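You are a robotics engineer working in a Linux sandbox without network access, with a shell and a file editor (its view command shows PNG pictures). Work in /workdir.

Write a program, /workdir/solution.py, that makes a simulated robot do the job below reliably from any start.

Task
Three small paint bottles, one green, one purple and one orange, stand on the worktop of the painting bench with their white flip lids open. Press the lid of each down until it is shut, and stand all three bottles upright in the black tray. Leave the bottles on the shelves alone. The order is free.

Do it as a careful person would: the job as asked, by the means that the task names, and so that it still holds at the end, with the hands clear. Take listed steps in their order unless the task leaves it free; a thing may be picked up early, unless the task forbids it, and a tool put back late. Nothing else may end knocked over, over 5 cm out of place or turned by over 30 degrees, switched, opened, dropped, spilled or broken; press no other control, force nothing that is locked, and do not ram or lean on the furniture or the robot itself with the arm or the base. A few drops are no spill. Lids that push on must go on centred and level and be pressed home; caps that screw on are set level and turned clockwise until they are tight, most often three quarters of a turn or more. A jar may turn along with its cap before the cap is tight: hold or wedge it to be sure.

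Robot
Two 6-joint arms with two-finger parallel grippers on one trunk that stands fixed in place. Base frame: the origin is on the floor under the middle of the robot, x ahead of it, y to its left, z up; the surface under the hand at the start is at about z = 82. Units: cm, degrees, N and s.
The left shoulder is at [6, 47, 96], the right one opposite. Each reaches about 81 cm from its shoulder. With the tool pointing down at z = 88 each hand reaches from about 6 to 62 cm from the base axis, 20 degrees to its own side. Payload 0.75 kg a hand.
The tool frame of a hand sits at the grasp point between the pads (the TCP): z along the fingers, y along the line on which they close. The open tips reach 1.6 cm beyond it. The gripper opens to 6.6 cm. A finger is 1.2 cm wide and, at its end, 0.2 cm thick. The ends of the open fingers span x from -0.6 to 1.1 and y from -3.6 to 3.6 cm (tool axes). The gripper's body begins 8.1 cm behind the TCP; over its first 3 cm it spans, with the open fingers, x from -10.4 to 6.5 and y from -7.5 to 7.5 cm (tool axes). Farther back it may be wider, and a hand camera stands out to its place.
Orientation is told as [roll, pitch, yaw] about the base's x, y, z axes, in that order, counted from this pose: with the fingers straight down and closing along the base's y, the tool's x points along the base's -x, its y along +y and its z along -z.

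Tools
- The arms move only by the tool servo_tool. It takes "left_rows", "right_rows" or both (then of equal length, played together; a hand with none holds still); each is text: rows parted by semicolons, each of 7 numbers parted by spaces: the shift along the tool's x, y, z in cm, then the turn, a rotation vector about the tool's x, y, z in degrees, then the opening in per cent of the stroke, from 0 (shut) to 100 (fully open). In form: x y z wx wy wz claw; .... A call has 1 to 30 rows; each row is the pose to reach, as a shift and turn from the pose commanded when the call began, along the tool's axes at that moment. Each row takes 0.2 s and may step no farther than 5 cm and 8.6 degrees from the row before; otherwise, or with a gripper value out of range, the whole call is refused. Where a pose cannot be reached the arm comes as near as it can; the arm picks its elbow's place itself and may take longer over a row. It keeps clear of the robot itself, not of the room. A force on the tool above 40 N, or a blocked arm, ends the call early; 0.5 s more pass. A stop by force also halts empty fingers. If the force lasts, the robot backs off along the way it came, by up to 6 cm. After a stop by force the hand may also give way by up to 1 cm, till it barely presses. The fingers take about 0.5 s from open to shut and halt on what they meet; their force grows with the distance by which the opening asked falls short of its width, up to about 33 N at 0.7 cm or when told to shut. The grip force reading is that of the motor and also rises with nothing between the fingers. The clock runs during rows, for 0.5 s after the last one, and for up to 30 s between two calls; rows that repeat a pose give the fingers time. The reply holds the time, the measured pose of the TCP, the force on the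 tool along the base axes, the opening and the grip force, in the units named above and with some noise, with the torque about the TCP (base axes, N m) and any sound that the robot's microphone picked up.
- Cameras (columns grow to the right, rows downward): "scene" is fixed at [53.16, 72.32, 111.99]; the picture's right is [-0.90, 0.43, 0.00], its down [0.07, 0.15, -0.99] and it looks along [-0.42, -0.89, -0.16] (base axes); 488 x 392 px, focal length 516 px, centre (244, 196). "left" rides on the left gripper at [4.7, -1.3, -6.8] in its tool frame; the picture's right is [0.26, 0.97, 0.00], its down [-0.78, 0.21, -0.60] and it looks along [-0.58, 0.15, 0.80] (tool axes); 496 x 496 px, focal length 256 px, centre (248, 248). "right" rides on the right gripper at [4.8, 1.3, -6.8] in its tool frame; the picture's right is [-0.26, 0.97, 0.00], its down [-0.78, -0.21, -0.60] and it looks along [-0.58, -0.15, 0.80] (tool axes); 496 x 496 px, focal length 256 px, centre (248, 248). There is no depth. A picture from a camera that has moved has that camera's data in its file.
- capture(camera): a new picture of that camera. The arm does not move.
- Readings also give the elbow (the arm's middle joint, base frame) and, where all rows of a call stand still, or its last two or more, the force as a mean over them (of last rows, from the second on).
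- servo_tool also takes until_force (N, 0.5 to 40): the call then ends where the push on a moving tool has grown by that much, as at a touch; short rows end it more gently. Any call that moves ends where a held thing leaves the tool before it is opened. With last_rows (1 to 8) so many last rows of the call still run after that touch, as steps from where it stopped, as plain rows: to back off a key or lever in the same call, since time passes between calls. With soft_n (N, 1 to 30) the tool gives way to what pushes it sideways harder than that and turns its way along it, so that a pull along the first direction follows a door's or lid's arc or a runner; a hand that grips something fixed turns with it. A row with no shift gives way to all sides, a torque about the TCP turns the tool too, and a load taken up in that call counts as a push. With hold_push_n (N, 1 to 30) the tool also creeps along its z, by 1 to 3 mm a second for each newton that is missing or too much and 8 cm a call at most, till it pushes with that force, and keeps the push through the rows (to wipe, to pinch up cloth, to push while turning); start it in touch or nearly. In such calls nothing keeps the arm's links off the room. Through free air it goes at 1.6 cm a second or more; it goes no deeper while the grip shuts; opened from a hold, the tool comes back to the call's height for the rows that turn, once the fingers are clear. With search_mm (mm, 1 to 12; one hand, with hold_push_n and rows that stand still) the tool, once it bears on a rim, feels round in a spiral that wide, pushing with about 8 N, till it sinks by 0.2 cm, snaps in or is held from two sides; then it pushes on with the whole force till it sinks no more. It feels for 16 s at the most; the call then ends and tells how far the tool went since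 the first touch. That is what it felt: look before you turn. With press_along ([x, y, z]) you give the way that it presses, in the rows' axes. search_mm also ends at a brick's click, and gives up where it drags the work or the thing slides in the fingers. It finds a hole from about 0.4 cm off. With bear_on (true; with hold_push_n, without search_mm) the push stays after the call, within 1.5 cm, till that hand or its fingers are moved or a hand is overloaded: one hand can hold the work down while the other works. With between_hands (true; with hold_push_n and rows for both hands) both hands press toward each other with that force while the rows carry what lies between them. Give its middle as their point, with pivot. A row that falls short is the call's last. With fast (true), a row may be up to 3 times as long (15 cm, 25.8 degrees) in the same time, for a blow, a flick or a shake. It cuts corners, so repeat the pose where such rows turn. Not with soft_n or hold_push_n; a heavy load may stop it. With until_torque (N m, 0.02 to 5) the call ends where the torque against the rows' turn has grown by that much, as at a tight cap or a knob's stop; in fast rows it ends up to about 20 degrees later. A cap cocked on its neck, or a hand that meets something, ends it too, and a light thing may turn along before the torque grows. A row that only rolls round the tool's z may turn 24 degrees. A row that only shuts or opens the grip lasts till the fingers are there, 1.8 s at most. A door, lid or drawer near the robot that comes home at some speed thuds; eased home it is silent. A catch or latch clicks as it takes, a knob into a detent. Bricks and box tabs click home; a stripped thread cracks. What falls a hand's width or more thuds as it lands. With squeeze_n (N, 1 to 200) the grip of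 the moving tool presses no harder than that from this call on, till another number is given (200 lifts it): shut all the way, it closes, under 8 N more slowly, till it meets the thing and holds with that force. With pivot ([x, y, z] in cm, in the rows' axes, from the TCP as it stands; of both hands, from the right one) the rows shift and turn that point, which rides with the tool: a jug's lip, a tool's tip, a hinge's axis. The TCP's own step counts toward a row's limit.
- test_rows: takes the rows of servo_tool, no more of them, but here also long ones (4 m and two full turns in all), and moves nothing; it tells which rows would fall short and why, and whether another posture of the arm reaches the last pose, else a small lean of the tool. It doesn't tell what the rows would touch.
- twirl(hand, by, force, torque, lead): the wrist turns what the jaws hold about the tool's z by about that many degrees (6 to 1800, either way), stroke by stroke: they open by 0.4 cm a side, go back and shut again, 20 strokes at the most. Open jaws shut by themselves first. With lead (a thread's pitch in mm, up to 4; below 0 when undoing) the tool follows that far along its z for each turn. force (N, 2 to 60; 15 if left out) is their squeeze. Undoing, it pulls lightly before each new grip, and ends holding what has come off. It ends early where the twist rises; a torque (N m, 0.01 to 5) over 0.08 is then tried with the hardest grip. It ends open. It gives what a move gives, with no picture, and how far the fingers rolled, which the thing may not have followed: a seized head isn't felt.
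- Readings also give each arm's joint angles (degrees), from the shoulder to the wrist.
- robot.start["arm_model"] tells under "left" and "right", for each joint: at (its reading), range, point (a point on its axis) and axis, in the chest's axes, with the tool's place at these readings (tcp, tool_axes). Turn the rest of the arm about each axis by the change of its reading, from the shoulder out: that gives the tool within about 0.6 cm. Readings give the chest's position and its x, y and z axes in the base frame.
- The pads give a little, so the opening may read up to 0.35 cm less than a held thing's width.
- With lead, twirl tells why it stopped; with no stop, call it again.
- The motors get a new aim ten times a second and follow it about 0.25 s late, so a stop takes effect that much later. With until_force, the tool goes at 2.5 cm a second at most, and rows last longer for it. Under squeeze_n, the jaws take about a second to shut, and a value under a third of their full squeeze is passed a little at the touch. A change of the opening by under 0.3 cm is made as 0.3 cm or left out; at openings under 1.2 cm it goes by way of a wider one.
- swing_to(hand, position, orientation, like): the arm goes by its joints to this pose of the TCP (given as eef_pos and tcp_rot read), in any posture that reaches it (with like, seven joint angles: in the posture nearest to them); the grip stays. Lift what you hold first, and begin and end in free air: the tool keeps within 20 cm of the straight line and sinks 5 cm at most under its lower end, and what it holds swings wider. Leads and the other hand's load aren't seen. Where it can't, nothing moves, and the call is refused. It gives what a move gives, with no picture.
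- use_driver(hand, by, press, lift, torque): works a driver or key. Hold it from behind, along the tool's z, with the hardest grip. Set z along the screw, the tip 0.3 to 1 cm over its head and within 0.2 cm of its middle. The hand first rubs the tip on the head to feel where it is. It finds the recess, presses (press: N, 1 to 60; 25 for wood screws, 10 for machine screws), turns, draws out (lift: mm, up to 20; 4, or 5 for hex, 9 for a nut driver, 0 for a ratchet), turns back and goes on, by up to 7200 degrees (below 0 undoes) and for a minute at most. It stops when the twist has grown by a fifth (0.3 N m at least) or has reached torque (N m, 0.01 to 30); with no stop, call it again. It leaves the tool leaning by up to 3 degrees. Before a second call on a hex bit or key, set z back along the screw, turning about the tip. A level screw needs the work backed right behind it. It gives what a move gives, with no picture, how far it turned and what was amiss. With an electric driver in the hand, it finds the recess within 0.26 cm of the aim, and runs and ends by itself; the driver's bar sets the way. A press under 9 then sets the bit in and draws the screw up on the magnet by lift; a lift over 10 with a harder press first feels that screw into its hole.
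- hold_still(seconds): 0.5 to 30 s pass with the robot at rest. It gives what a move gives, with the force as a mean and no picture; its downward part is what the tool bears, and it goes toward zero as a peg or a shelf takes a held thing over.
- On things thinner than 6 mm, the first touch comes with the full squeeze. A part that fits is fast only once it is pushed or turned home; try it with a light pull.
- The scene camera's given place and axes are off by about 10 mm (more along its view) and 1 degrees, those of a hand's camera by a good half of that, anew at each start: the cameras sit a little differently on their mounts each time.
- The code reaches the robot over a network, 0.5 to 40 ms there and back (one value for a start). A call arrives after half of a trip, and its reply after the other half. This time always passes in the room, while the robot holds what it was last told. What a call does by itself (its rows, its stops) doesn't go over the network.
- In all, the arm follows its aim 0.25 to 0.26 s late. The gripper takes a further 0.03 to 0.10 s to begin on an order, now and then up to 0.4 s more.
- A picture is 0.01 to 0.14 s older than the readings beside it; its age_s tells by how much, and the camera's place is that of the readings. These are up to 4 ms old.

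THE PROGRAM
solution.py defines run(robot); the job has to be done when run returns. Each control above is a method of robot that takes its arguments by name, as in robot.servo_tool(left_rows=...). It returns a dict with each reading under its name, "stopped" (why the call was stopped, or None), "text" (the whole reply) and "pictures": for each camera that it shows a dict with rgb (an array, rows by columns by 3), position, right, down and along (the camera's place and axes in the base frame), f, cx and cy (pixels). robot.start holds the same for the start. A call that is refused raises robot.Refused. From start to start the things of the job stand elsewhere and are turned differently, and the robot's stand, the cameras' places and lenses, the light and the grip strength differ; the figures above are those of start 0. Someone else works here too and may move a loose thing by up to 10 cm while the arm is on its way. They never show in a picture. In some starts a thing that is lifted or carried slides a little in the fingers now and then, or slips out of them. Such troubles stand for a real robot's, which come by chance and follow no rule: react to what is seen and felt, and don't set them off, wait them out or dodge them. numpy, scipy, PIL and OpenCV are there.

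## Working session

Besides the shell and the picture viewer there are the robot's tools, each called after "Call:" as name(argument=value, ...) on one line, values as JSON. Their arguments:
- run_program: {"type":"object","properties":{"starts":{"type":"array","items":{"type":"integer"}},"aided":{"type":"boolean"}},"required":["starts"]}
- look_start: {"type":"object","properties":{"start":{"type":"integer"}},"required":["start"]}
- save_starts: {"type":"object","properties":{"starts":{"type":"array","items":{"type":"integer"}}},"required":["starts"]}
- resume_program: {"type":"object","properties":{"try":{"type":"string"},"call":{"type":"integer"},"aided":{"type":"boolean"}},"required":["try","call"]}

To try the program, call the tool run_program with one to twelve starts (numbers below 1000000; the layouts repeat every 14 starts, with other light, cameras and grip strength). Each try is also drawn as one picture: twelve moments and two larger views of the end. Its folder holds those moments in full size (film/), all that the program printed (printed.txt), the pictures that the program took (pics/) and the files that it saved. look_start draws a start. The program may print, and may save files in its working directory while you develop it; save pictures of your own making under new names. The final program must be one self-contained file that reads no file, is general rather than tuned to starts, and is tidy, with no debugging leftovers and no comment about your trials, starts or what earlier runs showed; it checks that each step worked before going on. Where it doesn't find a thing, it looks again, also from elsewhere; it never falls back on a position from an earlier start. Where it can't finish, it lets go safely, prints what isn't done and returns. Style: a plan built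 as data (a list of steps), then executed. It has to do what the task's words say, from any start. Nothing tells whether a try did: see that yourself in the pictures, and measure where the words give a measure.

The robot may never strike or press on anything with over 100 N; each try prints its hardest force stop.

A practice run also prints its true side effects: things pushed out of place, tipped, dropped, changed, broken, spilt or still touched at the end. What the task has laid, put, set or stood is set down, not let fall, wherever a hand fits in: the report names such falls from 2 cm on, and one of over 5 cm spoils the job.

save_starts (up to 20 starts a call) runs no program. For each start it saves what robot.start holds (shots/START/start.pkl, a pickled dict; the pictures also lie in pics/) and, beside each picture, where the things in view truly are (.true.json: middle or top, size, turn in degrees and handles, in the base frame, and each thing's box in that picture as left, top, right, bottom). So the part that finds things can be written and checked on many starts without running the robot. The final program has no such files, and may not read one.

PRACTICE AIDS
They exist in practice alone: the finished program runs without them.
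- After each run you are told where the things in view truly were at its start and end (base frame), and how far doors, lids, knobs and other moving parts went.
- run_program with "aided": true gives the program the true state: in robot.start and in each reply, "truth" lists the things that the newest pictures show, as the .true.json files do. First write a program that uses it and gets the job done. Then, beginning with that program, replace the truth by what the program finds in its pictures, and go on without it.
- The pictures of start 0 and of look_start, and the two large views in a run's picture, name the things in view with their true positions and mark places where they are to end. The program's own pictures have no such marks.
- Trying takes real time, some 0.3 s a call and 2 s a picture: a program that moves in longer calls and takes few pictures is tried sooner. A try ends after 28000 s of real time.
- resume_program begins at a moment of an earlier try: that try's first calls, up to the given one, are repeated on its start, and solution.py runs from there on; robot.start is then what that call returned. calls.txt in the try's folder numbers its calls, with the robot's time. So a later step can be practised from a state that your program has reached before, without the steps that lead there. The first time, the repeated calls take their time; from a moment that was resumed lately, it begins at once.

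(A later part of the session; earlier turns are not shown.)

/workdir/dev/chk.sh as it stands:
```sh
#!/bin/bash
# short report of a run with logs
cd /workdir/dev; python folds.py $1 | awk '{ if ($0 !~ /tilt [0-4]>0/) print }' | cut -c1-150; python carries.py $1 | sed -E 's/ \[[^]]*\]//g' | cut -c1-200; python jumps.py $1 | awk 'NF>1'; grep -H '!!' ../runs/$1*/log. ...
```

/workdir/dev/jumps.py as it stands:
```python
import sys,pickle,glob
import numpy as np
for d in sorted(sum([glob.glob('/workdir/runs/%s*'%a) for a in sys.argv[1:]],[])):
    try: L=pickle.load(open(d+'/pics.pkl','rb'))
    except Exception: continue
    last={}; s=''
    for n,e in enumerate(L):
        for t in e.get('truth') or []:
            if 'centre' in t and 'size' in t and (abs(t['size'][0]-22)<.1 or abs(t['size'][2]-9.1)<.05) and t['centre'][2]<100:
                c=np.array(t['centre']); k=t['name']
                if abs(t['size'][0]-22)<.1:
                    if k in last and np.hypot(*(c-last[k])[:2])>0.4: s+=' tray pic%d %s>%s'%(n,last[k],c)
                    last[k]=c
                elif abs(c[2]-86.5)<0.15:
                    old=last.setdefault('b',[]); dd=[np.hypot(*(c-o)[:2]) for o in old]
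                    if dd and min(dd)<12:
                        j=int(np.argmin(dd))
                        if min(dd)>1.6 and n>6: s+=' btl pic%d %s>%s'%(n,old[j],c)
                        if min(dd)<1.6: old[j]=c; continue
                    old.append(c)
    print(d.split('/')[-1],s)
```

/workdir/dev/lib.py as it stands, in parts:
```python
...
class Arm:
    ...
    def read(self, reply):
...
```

Call:
run_program(starts=[1042,18,1075,1007,1096,1074], aided=true)

```text
start 1042: the program ran to its end; ended at 387 s after 214 calls; force stops 0; side effects: none; picture: runs/026_start1042/film.png
truly, at the start (base frame, cm): flip lid middle [36.4, 24.4, 92.4], turned to 100.0 degrees (shut 0.0, open 150.0); settled paint bottle middle [36.4, 26.3, 86.5], turned 179.0 degrees; block tray top [37.5, -12.1, 82.4], turned 85.0 degrees; flip lid middle [45.4, -40.2, 92.4], turned to 100.0 degrees (shut 0.0, open 150.0); settled paint bottle middle [47.3, -39.8, 86.5], turned 100.0 degrees; flip lid middle [31.1, 5.3, 92.4], turned to 100.0 degrees (shut 0.0, open 150.0); settled paint bottle middle [29.4, 4.5, 86.5], turned -64.0 degrees; wide paint brush middle [53.8, 3.7, 83.1], turned 0.0 degrees; soil block tray middle [37.5, -12.1, 83.2], turned 85.0 degrees; wide paint brush middle [56.5, 3.5, 83.1], turned 0.0 degrees; blue paint jar middle [57.0, 20.0, 84.6], turned -90.0 degrees; ceramic brush rest middle [58.0, 4.5, 82.3], turned -90.0 degrees; wide paint brush middle [59.2, 3.3, 83.1], turned 0.0 degrees; yellow paint jar middle [57.0, 27.5, 84.6], turned -90.0 degrees; wide paint brush middle [61.9, 3.1, 83.1], turned 0.0 degrees; markers drawer middle [43.4, 10.0, 69.7], slid to 0.0 (shut 0.0, open 33.0)
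truly, at the end (base frame, cm): flip lid middle [35.4, -5.7, 92.0], turned to -0.0 degrees (shut 0.0, open 150.0); settled paint bottle middle [35.4, -5.7, 86.9], turned 157.0 degrees; settled paint bottle middle [33.9, -18.0, 86.9], turned -135.0 degrees; river pebble middle [57.0, -41.9, 83.1], turned 104.0 degrees; copper plant tag middle [55.5, -52.0, 82.1], turned -84.0 degrees; red paint jar middle [57.0, 35.0, 84.6], turned -90.0 degrees; copper plant tag middle [55.5, -61.0, 82.1], turned -88.0 degrees; yellow paint jar middle [57.0, 27.5, 84.6], turned -90.0 degrees; banded clay pot middle [61.0, -30.0, 87.3], turned -91.0 degrees; tags and pebbles drawer middle [43.4, -45.3, 69.7], slid to 0.0 (shut 0.0, open 33.0); soil block tray middle [37.5, -12.1, 83.2], turned 85.0 degrees; blue paint jar middle [57.0, 20.0, 84.6], turned -90.0 degrees
truly, parts that move: flip lid turns from 0 (shut) to 150 (open) degrees: 100 at the start, 100 to 100 on the way, 100 at the end; flip lid turns from 0 (shut) to 150 (open) degrees: 100 at the start, 100 to 100 on the way, 100 at the end; flip lid turns from 0 (shut) to 150 (open) degrees: 100 at the start, 100 to 100 on the way, 100 at the end; markers drawer slides from 0 (shut) to 330 (open) mm: 0 at the start, 0 to 0 on the way, 0 at the end; dryer switch turns from 0 (shut) to 44 (open) degrees: -0 at the start, -0 to -0 on the way, -0 at the end; tags and pebbles drawer slides from 0 (shut) to 330 (open) mm: 0 at the start, 0 to 0 on the way, 0 at the end; flip lid turns from 0 (shut) to 150 (open) degrees: 100 at the start, 100 to 100 on the way, 100 at the end; flip lid turns from 0 (shut) to 150 (open) degrees: 71 at the start, 71 to 71.2 on the way, 71.2 at the end

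start 18: the program ran to its end; ended at 422 s after 229 calls; force stops 0; side effects: none; picture: runs/026_start18/film.png
truly, at the start (base frame, cm): flip lid middle [42.8, 7.9, 92.4], turned to 100.0 degrees (shut 0.0, open 150.0); settled paint bottle middle [43.3, 6.0, 86.5], turned 16.0 degrees; block tray top [35.8, -14.9, 82.4], turned -117.0 degrees; flip lid middle [50.1, -41.9, 92.4], turned to 100.0 degrees (shut 0.0, open 150.0); settled paint bottle middle [49.9, -40.0, 86.5], turned -173.0 degrees; flip lid middle [37.4, 15.4, 92.4], turned to 100.0 degrees (shut 0.0, open 150.0); settled paint bottle middle [36.9, 13.5, 86.5], turned -14.0 degrees; soil block tray middle [35.8, -14.9, 83.2], turned -117.0 degrees; medium clay pot middle [59.5, -21.0, 87.3], turned 148.0 degrees; banded clay pot middle [61.0, -35.0, 87.3], turned -91.0 degrees; wide paint brush middle [53.8, -1.3, 83.1], turned 0.0 degrees; wide paint brush middle [56.5, -1.5, 83.1], turned 0.0 degrees; blue paint jar middle [57.0, 15.0, 84.6], turned -90.0 degrees; ceramic brush rest middle [58.0, -0.5, 82.3], turned -90.0 degrees; wide paint brush middle [59.2, -1.7, 83.1], turned 0.0 degrees; yellow paint jar middle [57.0, 22.5, 84.6], turned -90.0 degrees
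truly, at the end (base frame, cm): flip lid middle [38.3, -15.2, 92.0], turned to -0.0 degrees (shut 0.0, open 150.0); settled paint bottle middle [38.3, -15.1, 86.9], turned -7.0 degrees; block tray top [35.8, -14.9, 82.4], turned -117.0 degrees; flip lid middle [30.1, -18.7, 92.0], turned to -0.0 degrees (shut 0.0, open 150.0); settled paint bottle middle [30.2, -18.7, 86.9], turned -148.0 degrees; flip lid middle [36.6, -8.0, 92.0], turned to -0.0 degrees (shut 0.0, open 150.0); settled paint bottle middle [36.6, -8.0, 86.9], turned -28.0 degrees; river pebble middle [57.0, -46.9, 83.1], turned 104.0 degrees; copper plant tag middle [55.5, -57.0, 82.1], turned -84.0 degrees; banded clay pot middle [61.0, -35.0, 87.3], turned -91.0 degrees; soil block tray middle [35.8, -14.9, 83.2], turned -117.0 degrees; tags and pebbles drawer middle [43.4, -50.3, 69.7], slid to 0.0 (shut 0.0, open 33.0); copper plant tag middle [55.5, -66.0, 82.1], turned -88.0 degrees; medium clay pot middle [59.5, -21.0, 87.3], turned 148.0 degrees
truly, parts that move: flip lid turns from 0 (shut) to 150 (open) degrees: 100 at the start, 100 to 100 on the way, 100 at the end; flip lid turns from 0 (shut) to 150 (open) degrees: 100 at the start, 100 to 100 on the way, 100 at the end; flip lid turns from 0 (shut) to 150 (open) degrees: 100 at the start, 71.3 to 100 on the way, 71.4 at the end; brushes drawer slides from 0 (shut) to 330 (open) mm: 0 at the start, 0 to 0 on the way, 0 at the end; tags and pebbles drawer slides from 0 (shut) to 330 (open) mm: 0 at the start, 0 to 0 on the way, 0 at the end; dryer switch turns from 0 (shut) to 44 (open) degrees: -0 at the start, -0 to -0 on the way, -0 at the end; banding wheel speed dial turns from 0 (shut) to 140 (open) degrees: 0 at the start, 0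 to 0 on the way, 0 at the end; markers drawer slides from 0 (shut) to 330 (open) mm: 0 at the start, 0 to 0 on the way, 0 at the end

start 1075: the program ran to its end; ended at 490 s after 292 calls; force stops 0; side effects: none; picture: runs/026_start1075/film.png
truly, at the start (base frame, cm): flip lid middle [47.7, 16.7, 92.4], turned to 100.0 degrees (shut 0.0, open 150.0); settled paint bottle middle [49.1, 15.4, 86.5], turned 45.0 degrees; block tray top [37.7, -1.7, 82.4], turned -97.0 degrees; flip lid middle [44.9, -19.7, 92.4], turned to 100.0 degrees (shut 0.0, open 150.0); settled paint bottle middle [43.1, -19.2, 86.5], turned -106.0 degrees; flip lid middle [33.6, 17.2, 92.4], turned to 100.0 degrees (shut 0.0, open 150.0); settled paint bottle middle [32.0, 16.1, 86.5], turned -54.0 degrees; soil block tray middle [37.7, -1.7, 83.2], turned -97.0 degrees; medium clay pot middle [59.5, -16.0, 87.3], turned 147.0 degrees; wide paint brush middle [53.8, 3.7, 83.1], turned 0.0 degrees; wide paint brush middle [56.5, 3.5, 83.1], turned 0.0 degrees; wooden name board middle [57.5, 74.0, 82.4], turned -87.0 degrees; wide paint brush middle [59.2, 3.3, 83.1], turned 0.0 degrees; ceramic brush rest middle [58.0, 4.5, 82.3], turned -90.0 degrees; banded clay pot middle [61.0, -30.0, 87.3], turned -91.0 degrees; wide paint brush middle [61.9, 3.1, 83.1], turned 0.0 degrees
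truly, at the end (base frame, cm): flip lid middle [35.8, -0.8, 92.0], turned to -0.0 degrees (shut 0.0, open 150.0); settled paint bottle middle [35.8, -0.8, 86.9], turned 19.0 degrees; block tray top [37.7, -1.7, 82.4], turned -97.0 degrees; flip lid middle [37.3, -8.6, 92.0], turned to -0.0 degrees (shut 0.0, open 150.0); settled paint bottle middle [37.3, -8.6, 86.9], turned -40.0 degrees; flip lid middle [41.7, 4.4, 92.0], turned to -0.0 degrees (shut 0.0, open 150.0); settled paint bottle middle [41.7, 4.4, 86.9], turned -55.0 degrees; river pebble middle [57.0, -41.9, 83.1], turned 104.0 degrees; copper plant tag middle [55.5, -52.0, 82.1], turned -84.0 degrees; red paint jar middle [57.0, 35.0, 84.6], turned -90.0 degrees; copper plant tag middle [55.5, -61.0, 82.1], turned -88.0 degrees; banded clay pot middle [61.0, -30.0, 87.3], turned -91.0 degrees; yellow paint jar middle [57.0, 27.5, 84.6], turned -90.0 degrees; tags and pebbles drawer middle [43.4, -45.3, 69.7], slid to 0.0 (shut 0.0, open 33.0); blue paint jar middle [57.0, 20.0, 84.6], turned -90.0 degrees
truly, parts that move: flip lid turns from 0 (shut) to 150 (open) degrees: 100 at the start, 100 to 100 on the way, 100 at the end; flip lid turns from 0 (shut) to 150 (open) degrees: 100 at the start, 100 to 100 on the way, 100 at the end; flip lid turns from 0 (shut) to 150 (open) degrees: 100 at the start, 100 to 100 on the way, 100 at the end; tags and pebbles drawer slides from 0 (shut) to 330 (open) mm: 0 at the start, 0 to 0 on the way, 0 at the end; dryer switch turns from 0 (shut) to 44 (open) degrees: -0 at the start, -0 to -0 on the way, -0 at the end; flip lid turns from 0 (shut) to 150 (open) degrees: 101.4 at the start, 101.4 to 101.4 on the way, 101.4 at the end; flip lid turns from 0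 (shut) to 150 (open) degrees: 100.6 at the start, 100.6 to 100.8 on the way, 100.8 at the end; flip lid turns from 0 (shut) to 150 (open) degrees: 100.7 at the start, 100.7 to 100.7 on the way, 100.7 at the end
put_in_tray: the purple bottle has slid in the fingers

start 1007: the program ran to its end; ended at 424 s after 232 calls; force stops 0; side effects: none; picture: runs/026_start1007/film.png
truly, at the start (base frame, cm): flip lid middle [49.9, 13.8, 92.4], turned to 100.0 degrees (shut 0.0, open 150.0); settled paint bottle middle [49.4, 15.6, 86.5], turned -164.0 degrees; block tray top [30.6, -5.8, 82.4], turned 87.0 degrees; flip lid middle [33.6, -19.8, 92.4], turned to 100.0 degrees (shut 0.0, open 150.0); settled paint bottle middle [31.8, -20.4, 86.5], turned -73.0 degrees; flip lid middle [29.5, 30.8, 92.4], turned to 100.0 degrees (shut 0.0, open 150.0); settled paint bottle middle [29.8, 28.9, 86.5], turned 9.0 degrees; soil block tray middle [30.6, -5.8, 83.2], turned 87.0 degrees; yellow paint jar middle [57.0, 27.5, 84.6], turned -90.0 degrees; blue paint jar middle [57.0, 20.0, 84.6], turned -90.0 degrees; wide paint brush middle [53.8, 3.7, 83.1], turned 0.0 degrees; red paint jar middle [57.0, 35.0, 84.6], turned -90.0 degrees; wide paint brush middle [56.5, 3.5, 83.1], turned 0.0 degrees; medium clay pot middle [59.5, -16.0, 87.3], turned 148.0 degrees; ceramic brush rest middle [58.0, 4.5, 82.3], turned -90.0 degrees; wide paint brush middle [59.2, 3.3, 83.1], turned 0.0 degrees
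truly, at the end (base frame, cm): flip lid middle [28.0, -3.5, 92.0], turned to -0.0 degrees (shut 0.0, open 150.0); settled paint bottle middle [28.0, -3.5, 86.9], turned 164.0 degrees; block tray top [30.6, -5.8, 82.4], turned 87.0 degrees; flip lid middle [33.4, -10.2, 92.0], turned to -0.0 degrees (shut 0.0, open 150.0); settled paint bottle middle [33.4, -10.2, 86.9], turned -98.0 degrees; flip lid middle [34.1, 0.9, 92.0], turned to -0.0 degrees (shut 0.0, open 150.0); settled paint bottle middle [34.2, 0.9, 86.9], turned -61.0 degrees; river pebble middle [57.0, -41.9, 83.1], turned 104.0 degrees; copper plant tag middle [55.5, -52.0, 82.1], turned -84.0 degrees; yellow paint jar middle [57.0, 27.5, 84.6], turned -90.0 degrees; copper plant tag middle [55.5, -61.0, 82.1], turned -88.0 degrees; banded clay pot middle [61.0, -30.0, 87.3], turned -91.0 degrees; tags and pebbles drawer middle [43.4, -45.3, 69.7], slid to 0.0 (shut 0.0, open 33.0); blue paint jar middle [57.0, 20.0, 84.6], turned -90.0 degrees
truly, parts that move: flip lid turns from 0 (shut) to 150 (open) degrees: 100 at the start, 99.9 to 100 on the way, 99.9 at the end; flip lid turns from 0 (shut) to 150 (open) degrees: 100 at the start, 100 to 100.1 on the way, 100.1 at the end; flip lid turns from 0 (shut) to 150 (open) degrees: 100 at the start, 100 to 100 on the way, 100 at the end; markers drawer slides from 0 (shut) to 330 (open) mm: 0 at the start, 0 to 0 on the way, 0 at the end; tags and pebbles drawer slides from 0 (shut) to 330 (open) mm: 0 at the start, 0 to 0 on the way, 0 at the end; dryer switch turns from 0 (shut) to 44 (open) degrees: -0 at the start, -0 to -0 on the way, -0 at the end; flip lid turns from 0 (shut) to 150 (open) degrees: 72 at the start, 72 to 72 on the way, 72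 at the end; flip lid turns from 0 (shut) to 150 (open) degrees: 72.2 at the start, 72.2 to 72.2 on the way, 72.2 at the end

start 1096: the program ran to its end; ended at 423 s after 234 calls; force stops 0; side effects: none; picture: runs/026_start1096/film.png
truly, at the start (base frame, cm): flip lid middle [42.8, 7.8, 92.4], turned to 100.0 degrees (shut 0.0, open 150.0); settled paint bottle middle [43.3, 6.0, 86.5], turned 16.0 degrees; block tray top [35.8, -14.9, 82.4], turned -117.0 degrees; flip lid middle [50.1, -41.9, 92.4], turned to 100.0 degrees (shut 0.0, open 150.0); settled paint bottle middle [49.9, -40.0, 86.5], turned -173.0 degrees; flip lid middle [37.4, 15.4, 92.4], turned to 100.0 degrees (shut 0.0, open 150.0); settled paint bottle middle [36.9, 13.5, 86.5], turned -14.0 degrees; soil block tray middle [35.8, -14.9, 83.2], turned -117.0 degrees; medium clay pot middle [59.5, -21.0, 87.3], turned 147.0 degrees; wide paint brush middle [53.8, -1.3, 83.1], turned 0.0 degrees; blue paint jar middle [57.0, 15.0, 84.6], turned -90.0 degrees; wide paint brush middle [56.5, -1.5, 83.1], turned 0.0 degrees; yellow paint jar middle [57.0, 22.5, 84.6], turned -90.0 degrees; banded clay pot middle [61.0, -35.0, 87.3], turned -91.0 degrees; ceramic brush rest middle [58.0, -0.5, 82.3], turned -90.0 degrees; wide paint brush middle [59.2, -1.7, 83.1], turned 0.0 degrees
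truly, at the end (base frame, cm): flip lid middle [38.0, -15.3, 92.0], turned to -0.0 degrees (shut 0.0, open 150.0); settled paint bottle middle [38.0, -15.3, 86.9], turned -8.0 degrees; block tray top [35.8, -14.9, 82.4], turned -117.0 degrees; flip lid middle [29.9, -19.1, 92.0], turned to -0.0 degrees (shut 0.0, open 150.0); settled paint bottle middle [29.9, -19.2, 86.9], turned -148.0 degrees; flip lid middle [36.4, -7.6, 92.0], turned to -0.0 degrees (shut 0.0, open 150.0); settled paint bottle middle [36.4, -7.6, 86.9], turned -24.0 degrees; river pebble middle [57.0, -46.9, 83.1], turned 104.0 degrees; copper plant tag middle [55.5, -57.0, 82.1], turned -84.0 degrees; banded clay pot middle [61.0, -35.0, 87.3], turned -91.0 degrees; soil block tray middle [35.8, -14.9, 83.2], turned -117.0 degrees; tags and pebbles drawer middle [43.4, -50.3, 69.7], slid to 0.0 (shut 0.0, open 33.0); copper plant tag middle [55.5, -66.0, 82.1], turned -88.0 degrees; yellow paint jar middle [57.0, 22.5, 84.6], turned -90.0 degrees; medium clay pot middle [59.5, -21.0, 87.3], turned 147.0 degrees
truly, parts that move: flip lid turns from 0 (shut) to 150 (open) degrees: 100 at the start, 100 to 100 on the way, 100 at the end; flip lid turns from 0 (shut) to 150 (open) degrees: 100 at the start, 69.2 to 100 on the way, 69.2 at the end; flip lid turns from 0 (shut) to 150 (open) degrees: 100 at the start, 42.7 to 100 on the way, 42.8 at the end; dryer switch turns from 0 (shut) to 44 (open) degrees: -0 at the start, -0 to -0 on the way, -0 at the end; brushes drawer slides from 0 (shut) to 330 (open) mm: 0 at the start, 0 to 0 on the way, 0 at the end; tags and pebbles drawer slides from 0 (shut) to 330 (open) mm: 0 at the start, 0 to 0 on the way, 0 at the end; banding wheel speed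 dial turns from 0 (shut) to 140 (open) degrees: 0 at the start, 0 to 0 on the way, 0 at the end; markers drawer slides from 0 (shut) to 330 (open) mm: 0 at the start, 0 to 0 on the way, 0 at the end

start 1074: the program ran to its end; ended at 384 s after 214 calls; force stops 0; side effects: none; picture: runs/026_start1074/film.png
truly, at the start (base frame, cm): flip lid middle [38.3, 34.4, 92.4], turned to 100.0 degrees (shut 0.0, open 150.0); settled paint bottle middle [36.7, 33.3, 86.5], turned -56.0 degrees; block tray top [38.2, 1.1, 82.4], turned 76.0 degrees; flip lid middle [32.1, -32.1, 92.4], turned to 100.0 degrees (shut 0.0, open 150.0); settled paint bottle middle [33.0, -30.4, 86.5], turned 152.0 degrees; flip lid middle [32.6, 25.2, 92.4], turned to 100.0 degrees (shut 0.0, open 150.0); settled paint bottle middle [30.8, 25.8, 86.5], turned -110.0 degrees; soil block tray middle [38.2, 1.1, 83.2], turned 76.0 degrees; medium clay pot middle [59.5, -11.0, 87.3], turned 148.0 degrees; wide paint brush middle [53.8, 8.7, 83.1], turned 0.0 degrees; blue paint jar middle [57.0, 25.0, 84.6], turned -90.0 degrees; wide paint brush middle [56.5, 8.5, 83.1], turned 0.0 degrees; yellow paint jar middle [57.0, 32.5, 84.6], turned -90.0 degrees; ceramic brush rest middle [58.0, 9.5, 82.3], turned -90.0 degrees; wide paint brush middle [59.2, 8.3, 83.1], turned 0.0 degrees; banded clay pot middle [61.0, -25.0, 87.3], turned -91.0 degrees
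truly, at the end (base frame, cm): flip lid middle [42.2, 6.5, 92.0], turned to -0.0 degrees (shut 0.0, open 150.0); settled paint bottle middle [42.3, 6.5, 86.9], turned -78.0 degrees; block tray top [38.2, 1.1, 82.4], turned 77.0 degrees; flip lid middle [39.7, -6.0, 92.0], turned to -0.0 degrees (shut 0.0, open 150.0); settled paint bottle middle [39.7, -6.0, 86.9], turned -158.0 degrees; flip lid middle [35.6, 1.2, 92.0], turned to -0.0 degrees (shut 0.0, open 150.0); settled paint bottle middle [35.6, 1.2, 86.9], turned -133.0 degrees; copper plant tag middle [55.5, -47.0, 82.1], turned -84.0 degrees; river pebble middle [57.0, -36.9, 83.1], turned 104.0 degrees; copper plant tag middle [55.5, -56.0, 82.1], turned -88.0 degrees; blue paint jar middle [57.0, 25.0, 84.6], turned -90.0 degrees; tags and pebbles drawer middle [43.4, -40.3, 69.7], slid to 0.0 (shut 0.0, open 33.0); banded clay pot middle [61.0, -25.0, 87.3], turned -91.0 degrees; painted pebble middle [57.1, -68.1, 83.1], turned 131.0 degrees
truly, parts that move: flip lid turns from 0 (shut) to 150 (open) degrees: 100 at the start, 100 to 100 on the way, 100 at the end; flip lid turns from 0 (shut) to 150 (open) degrees: 100 at the start, 100 to 100.1 on the way, 100.1 at the end; flip lid turns from 0 (shut) to 150 (open) degrees: 100 at the start, -0 to 100 on the way, -0 at the end; tags and pebbles drawer slides from 0 (shut) to 330 (open) mm: 0 at the start, 0 to 0 on the way, 0 at the end; markers drawer slides from 0 (shut) to 330 (open) mm: 0 at the start, 0 to 0 on the way, 0 at the end; flip lid turns from 0 (shut) to 150 (open) degrees: 100.1 at the start, 100.1 to 100.1 on the way, 100.1 at the end; flip lid turns from 0 (shut) to 150 (open) degrees: 71.4 at the start, 39.2 to 71.4 on the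 way, 39.2 at the end; flip lid turns from 0 (shut) to 150 (open) degrees: 71.6 at the start, 71.6 to 71.6 on the way, 71.6 at the end
```

```bash
cd /workdir/dev; ./chk.sh 026 | grep -v '^026.* | z4[^!]*$'; grep -n '!!\|>> \(fold\|press\|carry\|search\)\|None' ../runs/026_start1075/log.txt | grep -v record_tray | cut -c1-160
```

```text
start1007 gre  (left ([ 0 -15 0] 17.9) stray [-0.4 -0.1 -0.2] lid 75.5>62.6>62.6 tilt 7>0 up 0.1 shift 0.9 fz 2
start1075 pur  (right ([0 5 0] 28.4) stray [0.1 0.1 0.3] lid 101.4>100.6>100.7 tilt 9>0 up 0.1 shift 1.1 fz -0
start1075 pur  (right ([0 5 0] 27.8)
start1075 pur  (right ([0 0 0] 28.1)
start1075 gre  (left ([180 35 0] 28.0) stray [ 0.4  0.2 -0.1] lid 101.9>87.3>87.8 tilt 14>0 up 0.2 shift 1.8 fz 6
026_start1075 r pur yaw36 lean10 | z0.0 d1.3 t0 m0.94 | !! the purple bottle has slid in the fingers z0.0 d1.3 t0 m0.93 |
026_start1075  btl pic61 [49.1 15.4 86.5]>[47.8 16.8 86.5]
026_start1075: 126.6 !! put_in_tray the purple bottle has slid in the fingers
4:  15.6 >> search  <generator object Job.find_things.<locals>.<genexpr> at 0x7f3991e50ad0>
17:  28.0 >> fold  <purple [ 43.3 -19.2  91.3] h-15 lid99 tilt0>
31:  51.5 >> fold  <purple [ 43.5 -19.5  91.1] h-16 lid70 tilt0>
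35:  52.9 >> fold  <purple [ 44.7 -19.6  91.5] h-12 lid98 tilt0>
39:  55.9 >> fold  <purple [ 44.5 -19.5  91.7] h-12 lid120 tilt0>
55:  77.0 >> fold  <purple [ 44.7 -19.6  91.2] h-12 lid72 tilt0>
70:  97.0 >> press  <purple [ 44.6 -19.6  91.2] h-11 lid44 tilt0>
84: 114.2 >> carry  <purple [ 44.2 -19.   91.2] h-4 lid0 tilt0> 
97: 126.6 !! pick the purple bottle has slid in the fingers
98: 126.6 !! carry the purple bottle has slid in the fingers
99: 126.6 !! put_in_tray the purple bottle has slid in the fingers
109: 137.7 >> search  <generator object Job.find_things.<locals>.<genexpr> at 0x7f3991ecfac0>
124: 148.5 >> carry  <purple [ 44.  -18.9  91.3] h4 lid-0 tilt0> 
163: 196.0 >> fold  <orange [32.5 15.8 91.1] h33 lid100 tilt0>
180: 221.6 >> fold  <orange [32.3 16.4 90.5] h33 lid71 tilt0>
196: 241.2 >> press  <orange [32.3 16.4 90.5] h33 lid42 tilt0>
211: 257.0 >> carry  <orange [32.6 15.6 90.9] h30 lid0 tilt0> 
231: 285.0    track  pic54 purple 2.5 -> None 0.1s
251: 302.5 >> fold  <green [49.7 15.2 91.1] h133 lid98 tilt0>
273: 330.8 >> fold  <green [49.3 14.7 91.1] h134 lid75 tilt0>
289: 352.3 >> fold  <green [48.1 16.2 91. ] h132 lid74 tilt0>
304: 373.5 >> press  <green [48.  16.1 91.1] h133 lid43 tilt0>
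323: 393.9 >> carry  <green [48.8 16.9 91.1] h129 lid0 tilt0> 
354: 440.8    track  pic80 purple 2.5 -> None 0.1s
```

```bash
cd /workdir/dev; sed -n '17,56p;251,303p' ../runs/026_start1075/log.txt | cut -c1-190; cat folds.py
```

```text
  28.0 >> fold  <purple [ 43.3 -19.2  91.3] h-15 lid99 tilt0>
  28.0    fold  <purple [ 43.3 -19.2  91.3] h-15 lid99 tilt0> -> (right ([0 5 0] 28.4)) 0.0s
  33.4       . r [ 42.14 -18.75  98.53] [-0.3, -23.2, -15.2] w 4.8 f [-8.0, -11.6, -4.4]  lid 100.0 btl [43.1, -19.2, 86.5] tilt 0 h -16.0 
  33.4    track  pic7 purple 3.0 -> <purple [ 43.6 -19.5  91.4] h-17 lid98 tilt0> 1.5s
  36.9    track  pic8 purple 3.0 -> <purple [ 43.5 -19.6  91.1] h-16 lid100 tilt0> 1.2s
  39.8       . r [ 45.53 -20.13  95.17] [0.1, 5.0, -15.3] w 4.8 f [3.4, 1.3, 5.1]  lid 100.0 btl [43.1, -19.2, 86.5] tilt 0 h -16.0 
  40.7       . r [ 45.54 -20.19  95.28] [-0.1, 5.1, -15.4] w 4.8 f [-16.4, -8.9, -3.8]  lid 100.0 btl [43.1, -19.2, 86.5] tilt 0 h -16.0 
  40.7    track  pic9 purple 1.5 -> <purple [ 43.5 -19.5  91.1] h-16 lid98 tilt0> 0.0s
  42.2       . r [ 45.45 -19.98  93.23] [0.1, 4.9, -15.7] w 4.8 f [1.9, -0.2, 6.0]  lid 100.0 btl [43.1, -19.2, 86.5] tilt 0 h -16.0 
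  44.3       . r [ 45.35 -19.94  92.92] [-0.3, 5.2, -15.7] w 2.4 f [-0.3, -0.8, 4.3]  lid 101.4 btl [43.1, -19.2, 86.6] tilt 0 h -16.0 
  46.9       . r [ 44.41 -19.63  93.25] [0.1, -23.3, -15.9] w 2.3 f [13.6, 11.2, 0.6]  lid 100.6 btl [43.2, -19.2, 86.7] tilt 9 h -16.0 
  47.8       . r [ 44.37 -19.64  93.25] [0.1, -23.3, -16.0] w 2.3 f [4.4, 3.6, -2.4]  lid 100.8 btl [43.1, -19.2, 86.7] tilt 9 h -16.0 
  49.7       . r [ 44.37 -19.63  93.24] [0.2, -23.3, -15.9] w 4.8 f [4.9, 5.6, 1.0]  lid 100.7 btl [44.2, -19.3, 86.5] tilt 0 h -11.0 
  51.5       . r [ 42.32 -19.16  98.14] [0.2, -23.0, -15.9] w 4.8 f [1.5, 0.1, -7.8]  lid 100.7 btl [44.2, -19.3, 86.5] tilt 0 h -11.0 
  51.5 >> fold  <purple [ 43.5 -19.5  91.1] h-16 lid70 tilt0>
  51.5    fold  <purple [ 43.5 -19.5  91.1] h-16 lid70 tilt0> -> (right ([0 5 0] 27.8)) 0.0s
  52.9       . r [ 41.51 -19.04  98.16] [0.0, -22.8, -15.8] w 4.8 f [10.7, 9.3, -1.0]  lid 100.7 btl [44.2, -19.3, 86.5] tilt 0 h -11.0 
  52.9    track  pic10 purple 3.0 -> <purple [ 44.7 -19.6  91.5] h-12 lid98 tilt0> 1.6s
  52.9 >> fold  <purple [ 44.7 -19.6  91.5] h-12 lid98 tilt0>
  52.9    fold  <purple [ 44.7 -19.6  91.5] h-12 lid98 tilt0> -> (right ([0 0 0] 28.1)) 0.1s
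  55.9       . r [ 42.79 -19.25  98.47] [-0.4, -28.2, -11.4] w 4.8 f [11.9, 11.4, 0.9]  lid 100.7 btl [44.2, -19.3, 86.5] tilt 0 h -11.0 
  55.9    track  pic11 purple 3.0 -> <purple [ 44.5 -19.5  91.7] h-12 lid120 tilt0> 1.3s
  55.9 >> fold  <purple [ 44.5 -19.5  91.7] h-12 lid120 tilt0>
  55.9    fold  <purple [ 44.5 -19.5  91.7] h-12 lid120 tilt0> -> (right ([0 0 0] 26.0)) 0.1s
  58.8       . r [ 43.43 -19.39  98.42] [-0.3, -25.9, -12.4] w 4.8 f [-10.0, -10.5, -3.5]  lid 100.7 btl [44.2, -19.3, 86.5] tilt 0 h -11.0 
  58.8    track  pic12 purple 3.0 -> <purple [ 44.6 -19.5  91.6] h-12 lid116 tilt0> 1.3s
  62.1       . r [ 46.75 -20.02  98.96] [-0.1, 0.1, -12.6] w 4.8 f [-17.3, -10.1, -5.7]  lid 100.7 btl [44.2, -19.3, 86.5] tilt 0 h -11.0 
  62.1    track  pic13 purple 3.0 -> <purple [ 44.6 -19.7  91.3] h-11 lid99 tilt0> 1.1s
  64.8       . r [ 46.64 -19.89  95.39] [0.0, 0.1, -11.9] w 4.8 f [1.7, 0.8, 5.3]  lid 100.7 btl [44.2, -19.3, 86.5] tilt 0 h -11.0 
  65.9       . r [ 46.53 -20.01  95.21] [-0.2, 0.1, -11.6] w 4.8 f [13.3, 8.4, -2.3]  lid 100.7 btl [44.2, -19.3, 86.5] tilt 0 h -11.0 
  66.8       . r [ 46.46 -20.04  95.38] [-0.2, 0.1, -11.2] w 4.8 f [15.7, 9.6, -2.1]  lid 100.7 btl [44.2, -19.3, 86.5] tilt 0 h -11.0 
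  66.8    track  pic14 purple 1.5 -> <purple [ 44.7 -19.6  91.2] h-12 lid98 tilt0> 0.1s
  68.1       . r [ 46.41 -20.04  93.34] [-0.2, 0.1, -11.2] w 4.8 f [1.0, 0.6, 5.4]  lid 100.7 btl [44.2, -19.3, 86.5] tilt 0 h -11.0 
  70.2       . r [ 46.37 -20.    93.18] [-0.2, 0.1, -11.6] w 2.43 f [-6.3, -5.8, 3.2]  lid 100.8 btl [44.2, -19.4, 86.6] tilt 1 h -12.0 
  72.8       . r [ 45.56 -19.7   93.46] [0.1, -26.2, -11.3] w 2.43 f [13.6, 10.8, 1.3]  lid 74.9 btl [44.2, -19.4, 86.6] tilt 1 h -11.0 
  73.7       . r [ 45.54 -19.66  93.46] [0.0, -26.2, -10.8] w 2.43 f [-0.9, -0.6, -2.4]  lid 74.9 btl [44.2, -19.4, 86.6] tilt 1 h -11.0 
  75.2       . r [ 45.54 -19.66  93.47] [0.0, -26.2, -10.8] w 4.83 f [0.7, 2.0, -2.4]  lid 74.9 btl [44.2, -19.3, 86.5] tilt 0 h -10.0 
  77.0       . r [ 43.32 -19.26  98.16] [-0.1, -26.2, -10.5] w 4.83 f [2.2, -0.6, -8.5]  lid 74.9 btl [44.2, -19.3, 86.5] tilt 0 h -10.0 
  77.0 >> fold  <purple [ 44.7 -19.6  91.2] h-12 lid72 tilt0>
  77.0    fold  <purple [ 44.7 -19.6  91.2] h-12 lid72 tilt0> -> (right ([0 5 0] 30.3)) 0.1s
 302.5 >> fold  <green [49.7 15.2 91.1] h133 lid98 tilt0>
 302.5    fold  <green [49.7 15.2 91.1] h133 lid98 tilt0> -> (left ([180  35   0] 28.0)) 0.1s
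 306.4       . l [48.44 16.72 98.47] [0.0, -6.5, -46.5] w 4.86 f [-18.4, 11.9, -6.6]  lid 100.0 btl [49.1, 15.4, 86.5] tilt 0 h 135.0 
 306.4    track  pic57 green 3.0 -> <green [49.6 15.1 91. ] h133 lid101 tilt0> 1.2s
 310.3       . l [45.67 19.4  96.96] [0.0, -34.4, -46.1] w 4.86 f [7.3, -5.3, 3.5]  lid 100.0 btl [49.1, 15.4, 86.5] tilt 0 h 135.0 
 310.3    track  pic58 green 3.0 -> <green [49.2 14.9 91.1] h134 lid101 tilt0> 1.2s
 312.5       . l [45.07 18.99 97.8 ] [0.1, -34.9, -46.2] w 4.86 f [15.1, -7.5, -1.8]  lid 100.0 btl [49.1, 15.4, 86.5] tilt 0 h 135.0 
 312.5    track  pic59 green 1.5 -> <green [49.3 14.8 91.1] h134 lid102 tilt0> 0.1s
 314.2       . l [46.88 17.44 94.3 ] [-0.2, -34.3, -45.9] w 4.86 f [-10.9, 7.5, 0.8]  lid 100.0 btl [49.1, 15.4, 86.5] tilt 0 h 135.0 
 315.2       . l [46.87 17.33 95.2 ] [0.3, -35.6, -46.8] w 4.86 f [14.2, -8.6, -2.3]  lid 100.0 btl [49.1, 15.4, 86.5] tilt 0 h 135.0 
 316.1       . l [46.7  17.51 94.51] [-0.2, -34.7, -46.0] w 4.86 f [1.5, -0.2, 5.1]  lid 100.0 btl [49.1, 15.4, 86.5] tilt 0 h 135.0 
 317.0       . l [46.57 17.61 94.66] [0.0, -34.3, -46.3] w 4.86 f [4.1, -0.5, -6.9]  lid 100.0 btl [49.1, 15.4, 86.5] tilt 0 h 135.0 
 317.0    track  pic60 green 1.5 -> <green [49.3 14.7 91.1] h134 lid103 tilt0> 0.1s
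 318.7       . l [47.32 16.68 92.95] [0.0, -34.5, -45.8] w 4.86 f [-10.1, 8.3, 1.5]  lid 100.0 btl [49.1, 15.4, 86.5] tilt 0 h 135.0 
 319.6       . l [47.56 16.61 93.  ] [-0.3, -34.9, -45.8] w 4.86 f [-12.7, 6.5, 0.3]  lid 100.0 btl [49.1, 15.4, 86.5] tilt 0 h 135.0 
 320.5       . l [47.4  16.59 92.83] [-0.3, -34.8, -45.3] w 4.86 f [12.5, -8.4, -0.9]  lid 100.0 btl [49.1, 15.4, 86.5] tilt 0 h 135.0 
 321.5       . l [47.47 16.51 93.26] [0.0, -35.2, -46.2] w 4.86 f [1.2, -3.2, -7.7]  lid 100.0 btl [49.1, 15.4, 86.5] tilt 0 h 135.0 
 323.6       . l [47.55 16.52 93.38] [0.1, -35.3, -46.3] w 2.43 f [2.2, -1.8, -1.7]  lid 101.9 btl [49.1, 15.5, 86.6] tilt 2 h 135.0 
 326.1       . l [48.82 15.79 93.83] [0.1, -8.4, -46.0] w 2.43 f [-13.1, 10.8, 4.3]  lid 87.3 btl [48.6, 16.0, 86.8] tilt 14 h 134.0 
 327.1       . l [48.86 15.77 93.85] [0.0, -8.5, -45.9] w 2.43 f [6.7, -4.6, 2.0]  lid 87.8 btl [48.6, 16.0, 86.8] tilt 14 h 134.0 
 329.0       . l [48.86 15.78 93.85] [0.1, -8.5, -46.0] w 4.83 f [0.6, 0.3, -1.4]  lid 87.8 btl [47.8, 16.8, 86.5] tilt 0 h 134.0 
 330.8       . l [48.36 16.35 98.61] [0.0, -8.3, -45.8] w 4.83 f [1.0, -0.5, -8.2]  lid 87.8 btl [47.8, 16.8, 86.5] tilt 0 h 134.0 
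 330.8 >> fold  <green [49.3 14.7 91.1] h134 lid75 tilt0>
 330.8    fold  <green [49.3 14.7 91.1] h134 lid75 tilt0> -> (left ([180  25   0] 16.5)) 0.1s
 332.2       . l [47.95 15.92 98.95] [0.0, -8.7, -45.7] w 4.83 f [19.3, -14.4, 3.9]  lid 87.8 btl [47.8, 16.8, 86.5] tilt 0 h 134.0 
 332.2    track  pic61 green 3.0 -> <green [48.4 16.5 91. ] h132 lid86 tilt0> 1.8s
 336.3       . l [45.31 19.85 98.35] [-0.2, -25.2, -47.6] w 4.83 f [15.1, -9.1, 0.9]  lid 87.8 btl [47.8, 16.8, 86.5] tilt 0 h 134.0 
 336.3    track  pic62 green 3.0 -> <green [48.1 16.3 91.1] h132 lid90 tilt0> 1.8s
 339.8       . l [46.05 18.44 94.72] [-0.3, -24.7, -48.3] w 4.83 f [-11.7, 8.3, -0.7]  lid 87.8 btl [47.8, 16.8, 86.5] tilt 0 h 134.0 
 340.8       . l [46.14 18.65 95.24] [-0.1, -24.8, -48.4] w 4.83 f [0.4, -2.0, -9.1]  lid 87.8 btl [47.8, 16.8, 86.5] tilt 0 h 134.0 
 341.7       . l [46.11 18.58 95.16] [-0.1, -25.1, -48.0] w 4.83 f [5.0, -0.9, 5.6]  lid 87.8 btl [47.8, 16.8, 86.5] tilt 0 h 134.0 
 341.7    track  pic63 green 1.5 -> <green [48.1 16.2 91. ] h132 lid91 tilt0> 0.1s
 343.4       . l [46.63 17.85 93.07] [-0.2, -24.7, -48.0] w 4.83 f [-10.4, 6.9, 1.3]  lid 87.8 btl [47.8, 16.8, 86.5] tilt 0 h 134.0 
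 345.5       . l [46.74 17.62 93.09] [-0.3, -25.2, -47.5] w 2.43 f [-3.2, 2.1, 2.7]  lid 87.8 btl [47.8, 16.8, 86.6] tilt 1 h 134.0 
 348.1       . l [47.52 17.12 93.16] [-0.3, -9.5, -47.3] w 2.43 f [-14.2, 9.7, 2.7]  lid 74.1 btl [48.0, 16.7, 86.6] tilt 2 h 134.0 
 349.0       . l [47.53 17.16 93.17] [-0.2, -9.4, -47.4] w 2.43 f [0.2, -0.1, -1.6]  lid 73.7 btl [48.0, 16.7, 86.6] tilt 2 h 134.0 
 350.5       . l [47.51 17.08 93.19] [-0.5, -9.5, -47.1] w 4.83 f [-0.1, 0.4, -1.4]  lid 73.8 btl [47.8, 16.8, 86.5] tilt 0 h 134.0 
 352.3       . l [47.18 17.82 98.31] [-0.6, -9.9, -46.9] w 4.83 f [1.1, -1.4, -8.4]  lid 73.8 btl [47.8, 16.8, 86.5] tilt 0 h 134.0 
 352.3 >> fold  <green [48.1 16.2 91. ] h132 lid74 tilt0>
 352.3    fold  <green [48.1 16.2 91. ] h132 lid74 tilt0> -> (left ([180  35   0] 32.3)) 0.2s
 354.0       . l [47.62 16.85 98.39] [-0.1, -2.3, -47.9] w 4.83 f [-18.6, 14.4, -6.0]  lid 73.8 btl [47.8, 16.8, 86.5] tilt 0 h 134.0 
 354.0    track  pic64 green 3.0 -> <green [48.4 16.5 90.8] h133 lid71 tilt0> 1.7s
 358.6       . l [45.1  20.07 97.03] [-0.5, -34.6, -46.9] w 4.83 f [4.0, -2.9, 6.6]  lid 73.8 btl [47.8, 16.8, 86.5] tilt 0 h 134.0 
 358.6    track  pic65 green 3.0 -> <green [48.1 16.2 91. ] h133 lid76 tilt0> 1.9s
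 362.0       . l [45.91 18.48 94.65] [0.0, -34.9, -46.8] w 4.83 f [-8.6, 7.7, 0.9]  lid 73.8 btl [47.8, 16.8, 86.5] tilt 0 h 134.0 
 362.9       . l [45.91 18.44 94.8 ] [0.1, -34.6, -46.9] w 4.83 f [-5.2, 3.9, -5.0]  lid 73.8 btl [47.8, 16.8, 86.5] tilt 0 h 134.0 
 362.9    track  pic66 green 1.5 -> <green [48.  16.1 91.1] h133 lid75 tilt0> 0.1s
 364.4       . l [46.62 17.58 93.23] [-0.2, -34.8, -47.2] w 4.83 f [-11.3, 7.6, 2.2]  lid 73.8 btl [47.8, 16.8, 86.5] tilt 0 h 134.0 
 366.7       . l [46.7  17.37 93.33] [0.3, -35.1, -47.8] w 2.43 f [-6.6, 5.6, 1.8]  lid 74.1 btl [47.8, 16.8, 86.6] tilt 0 h 134.0 
 369.3       . l [48.07 16.67 93.04] [0.4, -3.3, -47.6] w 2.43 f [-14.9, 12.4, 2.1]  lid 42.1 btl [48.0, 16.7, 86.6] tilt 1 h 132.0 
 370.2       . l [48.09 16.63 93.06] [0.4, -3.4, -47.7] w 2.43 f [9.1, -5.6, 3.0]  lid 42.2 btl [48.0, 16.7, 86.6] tilt 1 h 132.0 
 371.8       . l [48.08 16.62 92.96] [0.5, -3.5, -47.7] w 4.83 f [9.4, -5.6, 0.2]  lid 42.1 btl [48.0, 16.7, 86.5] tilt 0 h 132.0 
 373.5       . l [47.95 16.87 98.25] [0.6, -3.5, -47.7] w 4.83 f [0.7, -0.6, -8.4]  lid 42.1 btl [48.0, 16.7, 86.5] tilt 0 h 132.0 
import sys,glob,re
import numpy as np
def near(l,p):
    best=None
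    for m in re.finditer(r'(?:lid (\S+) )?btl \[(.*?)\] tilt (\d+)',l):
        c=np.array(eval(m[2])); d=np.hypot(*(c[:2]-p[:2]))
        if best is None or d<best[0]: best=(d,m[1],c,int(m[3]))
    return best
for d in sorted(glob.glob('/workdir/runs/%s*'%sys.argv[1])):
    L=open(d+'/log.txt').read().split('\n')
    for i,l in enumerate(L):
        if '>> fold' in l:
            j=i+1
            while j<len(L) and '>>' not in L[j]: j+=1
            blk=L[i:j]; held=[n for n,x in enumerate(blk) if re.search(r' w 2\.[2-6]',x)]
            p=np.array(re.search(r'\[(.*?)\]',l)[1].split(),float)
            s=d.split('/')[-1][4:]+' '+l.split('<')[1][:3]+' '+re.sub(' +',' ',blk[1].split('->')[-1].rsplit(')',1)[0])
            if held and near(blk[held[0]],p):
                a,b,c=near(blk[held[0]],p),near(blk[held[1]],p),near(blk[held[-1]+1],p); tr=[np.array(re.search(r'-> <\w+ \[(.*?)\]',x)[1].split(),float) for x in blk if 'track' in x]; s+=' stray %s'%np.round(tr[0]-tr[1],1)
                s+=' lid %s>%s>%s tilt %d>%d up %.1f shift %.1f'%(a[1],b[1],c[1],b[3],c[3],b[2][2]-a[2][2],np.hypot(*(c[2]-a[2])[:2]))
                s+=' fz %.0f'%(eval(re.search(r'f (\[.*?\])',blk[held[1]])[1])[2]-eval(re.search(r'f (\[.*?\])',blk[held[-1]+1])[1])[2])
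            print(s)
```

```bash
cd /workdir/dev; for r in 014 015 016 017 018 019 025 026; do python folds.py $r | sed "s/^/$r /"; done > /tmp/folds.txt; grep -c tilt /tmp/folds.txt; grep -o 'tilt [0-9]*' /tmp/folds.txt | sort -k2 -n | uniq -c | tr '\n' ';'; echo; grep -E 'tilt ([6-9]|[1-9][0-9])>' /tmp/folds.txt | cut -c1-150
```

```text
311
    113 tilt 0;    128 tilt 1;     44 tilt 2;      4 tilt 3;      3 tilt 4;      5 tilt 5;      2 tilt 6;      2 tilt 7;      4 tilt 8;      1 tilt 9;      1 tilt 11;      2 tilt 12;      2 tilt 14;
015 start115 gre  (left ([ 0 15 15] 28.6) stray [-0.7  0.5 -0.7] lid 100.1>82.4>81.5 tilt 11>0 up 0.2 shift 1.6 fz -1
016 start128 ora  (left ([ 0 15 0] 28.8) stray [ 0.7 -0.2  1.1] lid 100.6>82.6>82.2 tilt 12>0 up 0.2 shift 1.5 fz 4
016 start134 ora  (left ([180 15 0] 28.7) stray [-0.2 -0.1 -0.3] lid 101.2>79.9>79.8 tilt 8>0 up 0.1 shift 1.2 fz 9
017 start129 gre  (left ([ 0 15 15] 28.7) stray [-0.6  0.4 -0.9] lid 100.0>80.1>79.8 tilt 8>0 up 0.1 shift 1.1 fz 0
017 start129 gre  (left ([ 0 10 15] 28.6) stray [-0.6  0.4 -0.9] lid 78.9>62.6>61.6 tilt 12>0 up 0.2 shift 1.8 fz 7
018 start137 gre  (left ([180 40 0] 29.1) stray [ 0.3  0.5 -0.2] lid 79.0>56.6>56.7 tilt 7>0 up 0.1 shift 1.1 fz 2
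018 start139 gre  (left ([ 0 -15 0] 31.7) stray [-0.6 -0.1 -0.1] lid 99.3>73.9>74.1 tilt 6>0 up 0.1 shift 0.7 fz 1
019 start139 gre  (left ([180 -15 0] 17.2) stray [-0.2 -0.1  0.2] lid 76.6>73.8>73.7 tilt 14>0 up 0.2 shift 2.0 fz 2
019 start143 gre  (left ([ 0 15 15] 28.7) stray [-0.8  0.4 -0.8] lid 100.1>79.9>80.2 tilt 8>0 up 0.1 shift 1.1 fz 8
019 start143 gre  (left ([ 0 10 15] 29.3) stray [-0.7  0.4 -0.9] lid 80.2>56.1>56.2 tilt 6>0 up 0.1 shift 1.0 fz 5
025 start146 pur  (right ([180 15 0] 26.6) stray [ 0.2  0.1 -0.1] lid 74.2>29.3>28.6 tilt 8>0 up 0.1 shift 1.8 fz 5
026 start1007 gre  (left ([ 0 -15 0] 17.9) stray [-0.4 -0.1 -0.2] lid 75.5>62.6>62.6 tilt 7>0 up 0.1 shift 0.9 fz 2
026 start1075 pur  (right ([0 5 0] 28.4) stray [0.1 0.1 0.3] lid 101.4>100.6>100.7 tilt 9>0 up 0.1 shift 1.1 fz -0
026 start1075 gre  (left ([180 35 0] 28.0) stray [ 0.4  0.2 -0.1] lid 101.9>87.3>87.8 tilt 14>0 up 0.2 shift 1.8 fz 6
```

```bash
cd /workdir/dev; awk 'length>120{print FILENAME":"FNR": "$0}' core.py vision.py models.py task.py; python - <<'E'
import ast,re
src=open('lib.py').read(); t=ast.parse(src)
names=set()
for n in ast.walk(t):
    if isinstance(n,(ast.FunctionDef,ast.ClassDef)): names.add(n.name)
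    if isinstance(n,ast.Name) and isinstance(n.ctx,ast.Store): names.add(n.id)
    if isinstance(n,ast.Attribute) and isinstance(n.ctx,ast.Store): names.add(n.attr)
print([n for n in names if len(re.findall(r'\b%s\b'%n,src))<2])
for f in ast.walk(t):
    if isinstance(f,ast.FunctionDef):
        st={n.id for n in ast.walk(f) if isinstance(n,ast.Name) and isinstance(n.ctx,ast.Store)}|{a.arg for a in f.args.args}
        ld={n.id for n in ast.walk(f) if isinstance(n,ast.Name) and isinstance(n.ctx,ast.Load)}
        if st-ld-{'_','self'}: print(f.name,st-ld-{'_'})
at={n.attr for n in ast.walk(t) if isinstance(n,ast.Attribute) and isinstance(n.ctx,ast.Store)}-{n.attr for n in ast.walk(t) if isinstance(n,ast.Attribute) and isinstance(n.ctx,ast.Load)}
print(at)
E
```

```text
core.py:212:         count = max(1, math.ceil(max(np.linalg.norm(p - self.p) / step, swing / 7.0, wide * abs(end[5] - self.q[5]) / 7.0)))
vision.py:173:             found.append([v[seen] for v in (first, second, share, normals, shift, weight, ~inner, np.full(len(best), k))])
models.py:173:     """Search the whole picture for the bottle of a colour, its lid at one of the given angles. Returns a fit or None."""
models.py:211:         skin = self.pose.point(np.array([heading(front + angle) for angle in angles]) * radii[:, None] + heights[:, None] * UP)
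models.py:220:         return rots.as_matrix(), self.first.waist() - 0.8 * axis + swings.apply(slips[:, :2] @ [axis, across] + 0.8 * axis)
models.py:225:         tones = sample(cv2.GaussianBlur(picture.tone, (0, 0), 2.0), picture.project(self.hand.p + skins @ self.hand.rot.T))
models.py:240:         slips = np.vstack([np.zeros(5).clip(middle - reach, middle + reach), middle + reach * random.uniform(-1, 1, (4000, 5))])
task.py:48:             return [picture.position + ((finger - picture.position) @ picture.axes.T - x[:3]) @ turn(x[3:]).T @ picture.axes
task.py:51:         fits = [fit_outline(picture, shape, [0.5, 0.5, 1.2, 0.5, 0.5, 0.5], [dark, dark], (30, 20, 12, 6, 4, 3, 3), start)
task.py:252:             hand.view(waist + 1.5 * UP, 17.0 if self.bottles[colour].stands() else 22.0, 28.0, next(self.swings[colour]))
task.py:347:                       + [box_distance((bottle.spheres() - p) @ rot, HAND_BOXES if name == colour else boxes) - BODY_RADIUS
task.py:354:             again = sum(ramp(np.trace(rot.T @ old_rot), 2.7, 2.95) for old, old_rot in self.shunned if apart(p, old) < 5)
task.py:407:         return [(p - 8 * rot[:, 2], rot), (p - 4 * rot[:, 2], rot), (p - 0.5 * UP, rot), (p + (CARRY_LIFT + 0.3) * UP, rot)]
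task.py:415:             arc = [(p + share * (end - p) + CARRY_LIFT * UP, turn(share * swing) @ rot) for share in np.linspace(0, 1, 5)]
task.py:434:         totals = own[ways].sum(axis=0) + sum(crowding(apart(spots[a], spots[b])) for a, b in itertools.combinations(ways, 2))
task.py:445:         biases = apart(spots, tray.middle) + np.abs(spots[:, 0] - 36) + 60 * ramp(room, 10.0, 5.0) + 30 * tray.holds(spots, 9.0)
task.py:469:         crowding = ramp(self.bench.tray.inset(spots), 4.2, 2.8) ** 2 + ramp(self.bench.gaps(colour, spots), 5.6, 4.0) ** 2
task.py:515:         """The stages, each a list of places and turns, that take a held bottle over a spot, low and round other things."""
task.py:519:         ways = np.concatenate([start + shares * (vias - start)[:, None], vias[:, None] + shares * (spot - vias)[:, None]], axis=1)
task.py:604:             poses.append((p + share * stray - (0.1 + 0.4 * share) * UP, rot))       # the push keeps the bottle on its foot
task.py:708:         """Sight the tray and the bottles in it from over a spot. Returns that spot, corrected, or None if it is no good."""
task.py:759:         spots = [self.bench.floor(load.bottle().waist() if self.can_rest() else load.origin), self.bench.floor(load.origin),
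task.py:766:                     self.bring(spot, turn([0, 0, hand.bearing(spot) - hand.bearing(hand.p)]) @ hand.rot, self.watch_load)
task.py:799:         missing = self.bench.search(name for name in ["tray"] + self.colours_in_play() if self.bench.doubts[name] == math.inf)
task.py:862:         colours.sort(key=lambda colour: (self.failures[colour] // 2, apart(bench.bottles[colour].top, bench.tray.middle)))
['run']
tray_spots {'hand'}
bench_spots {'hand'}
set()
```

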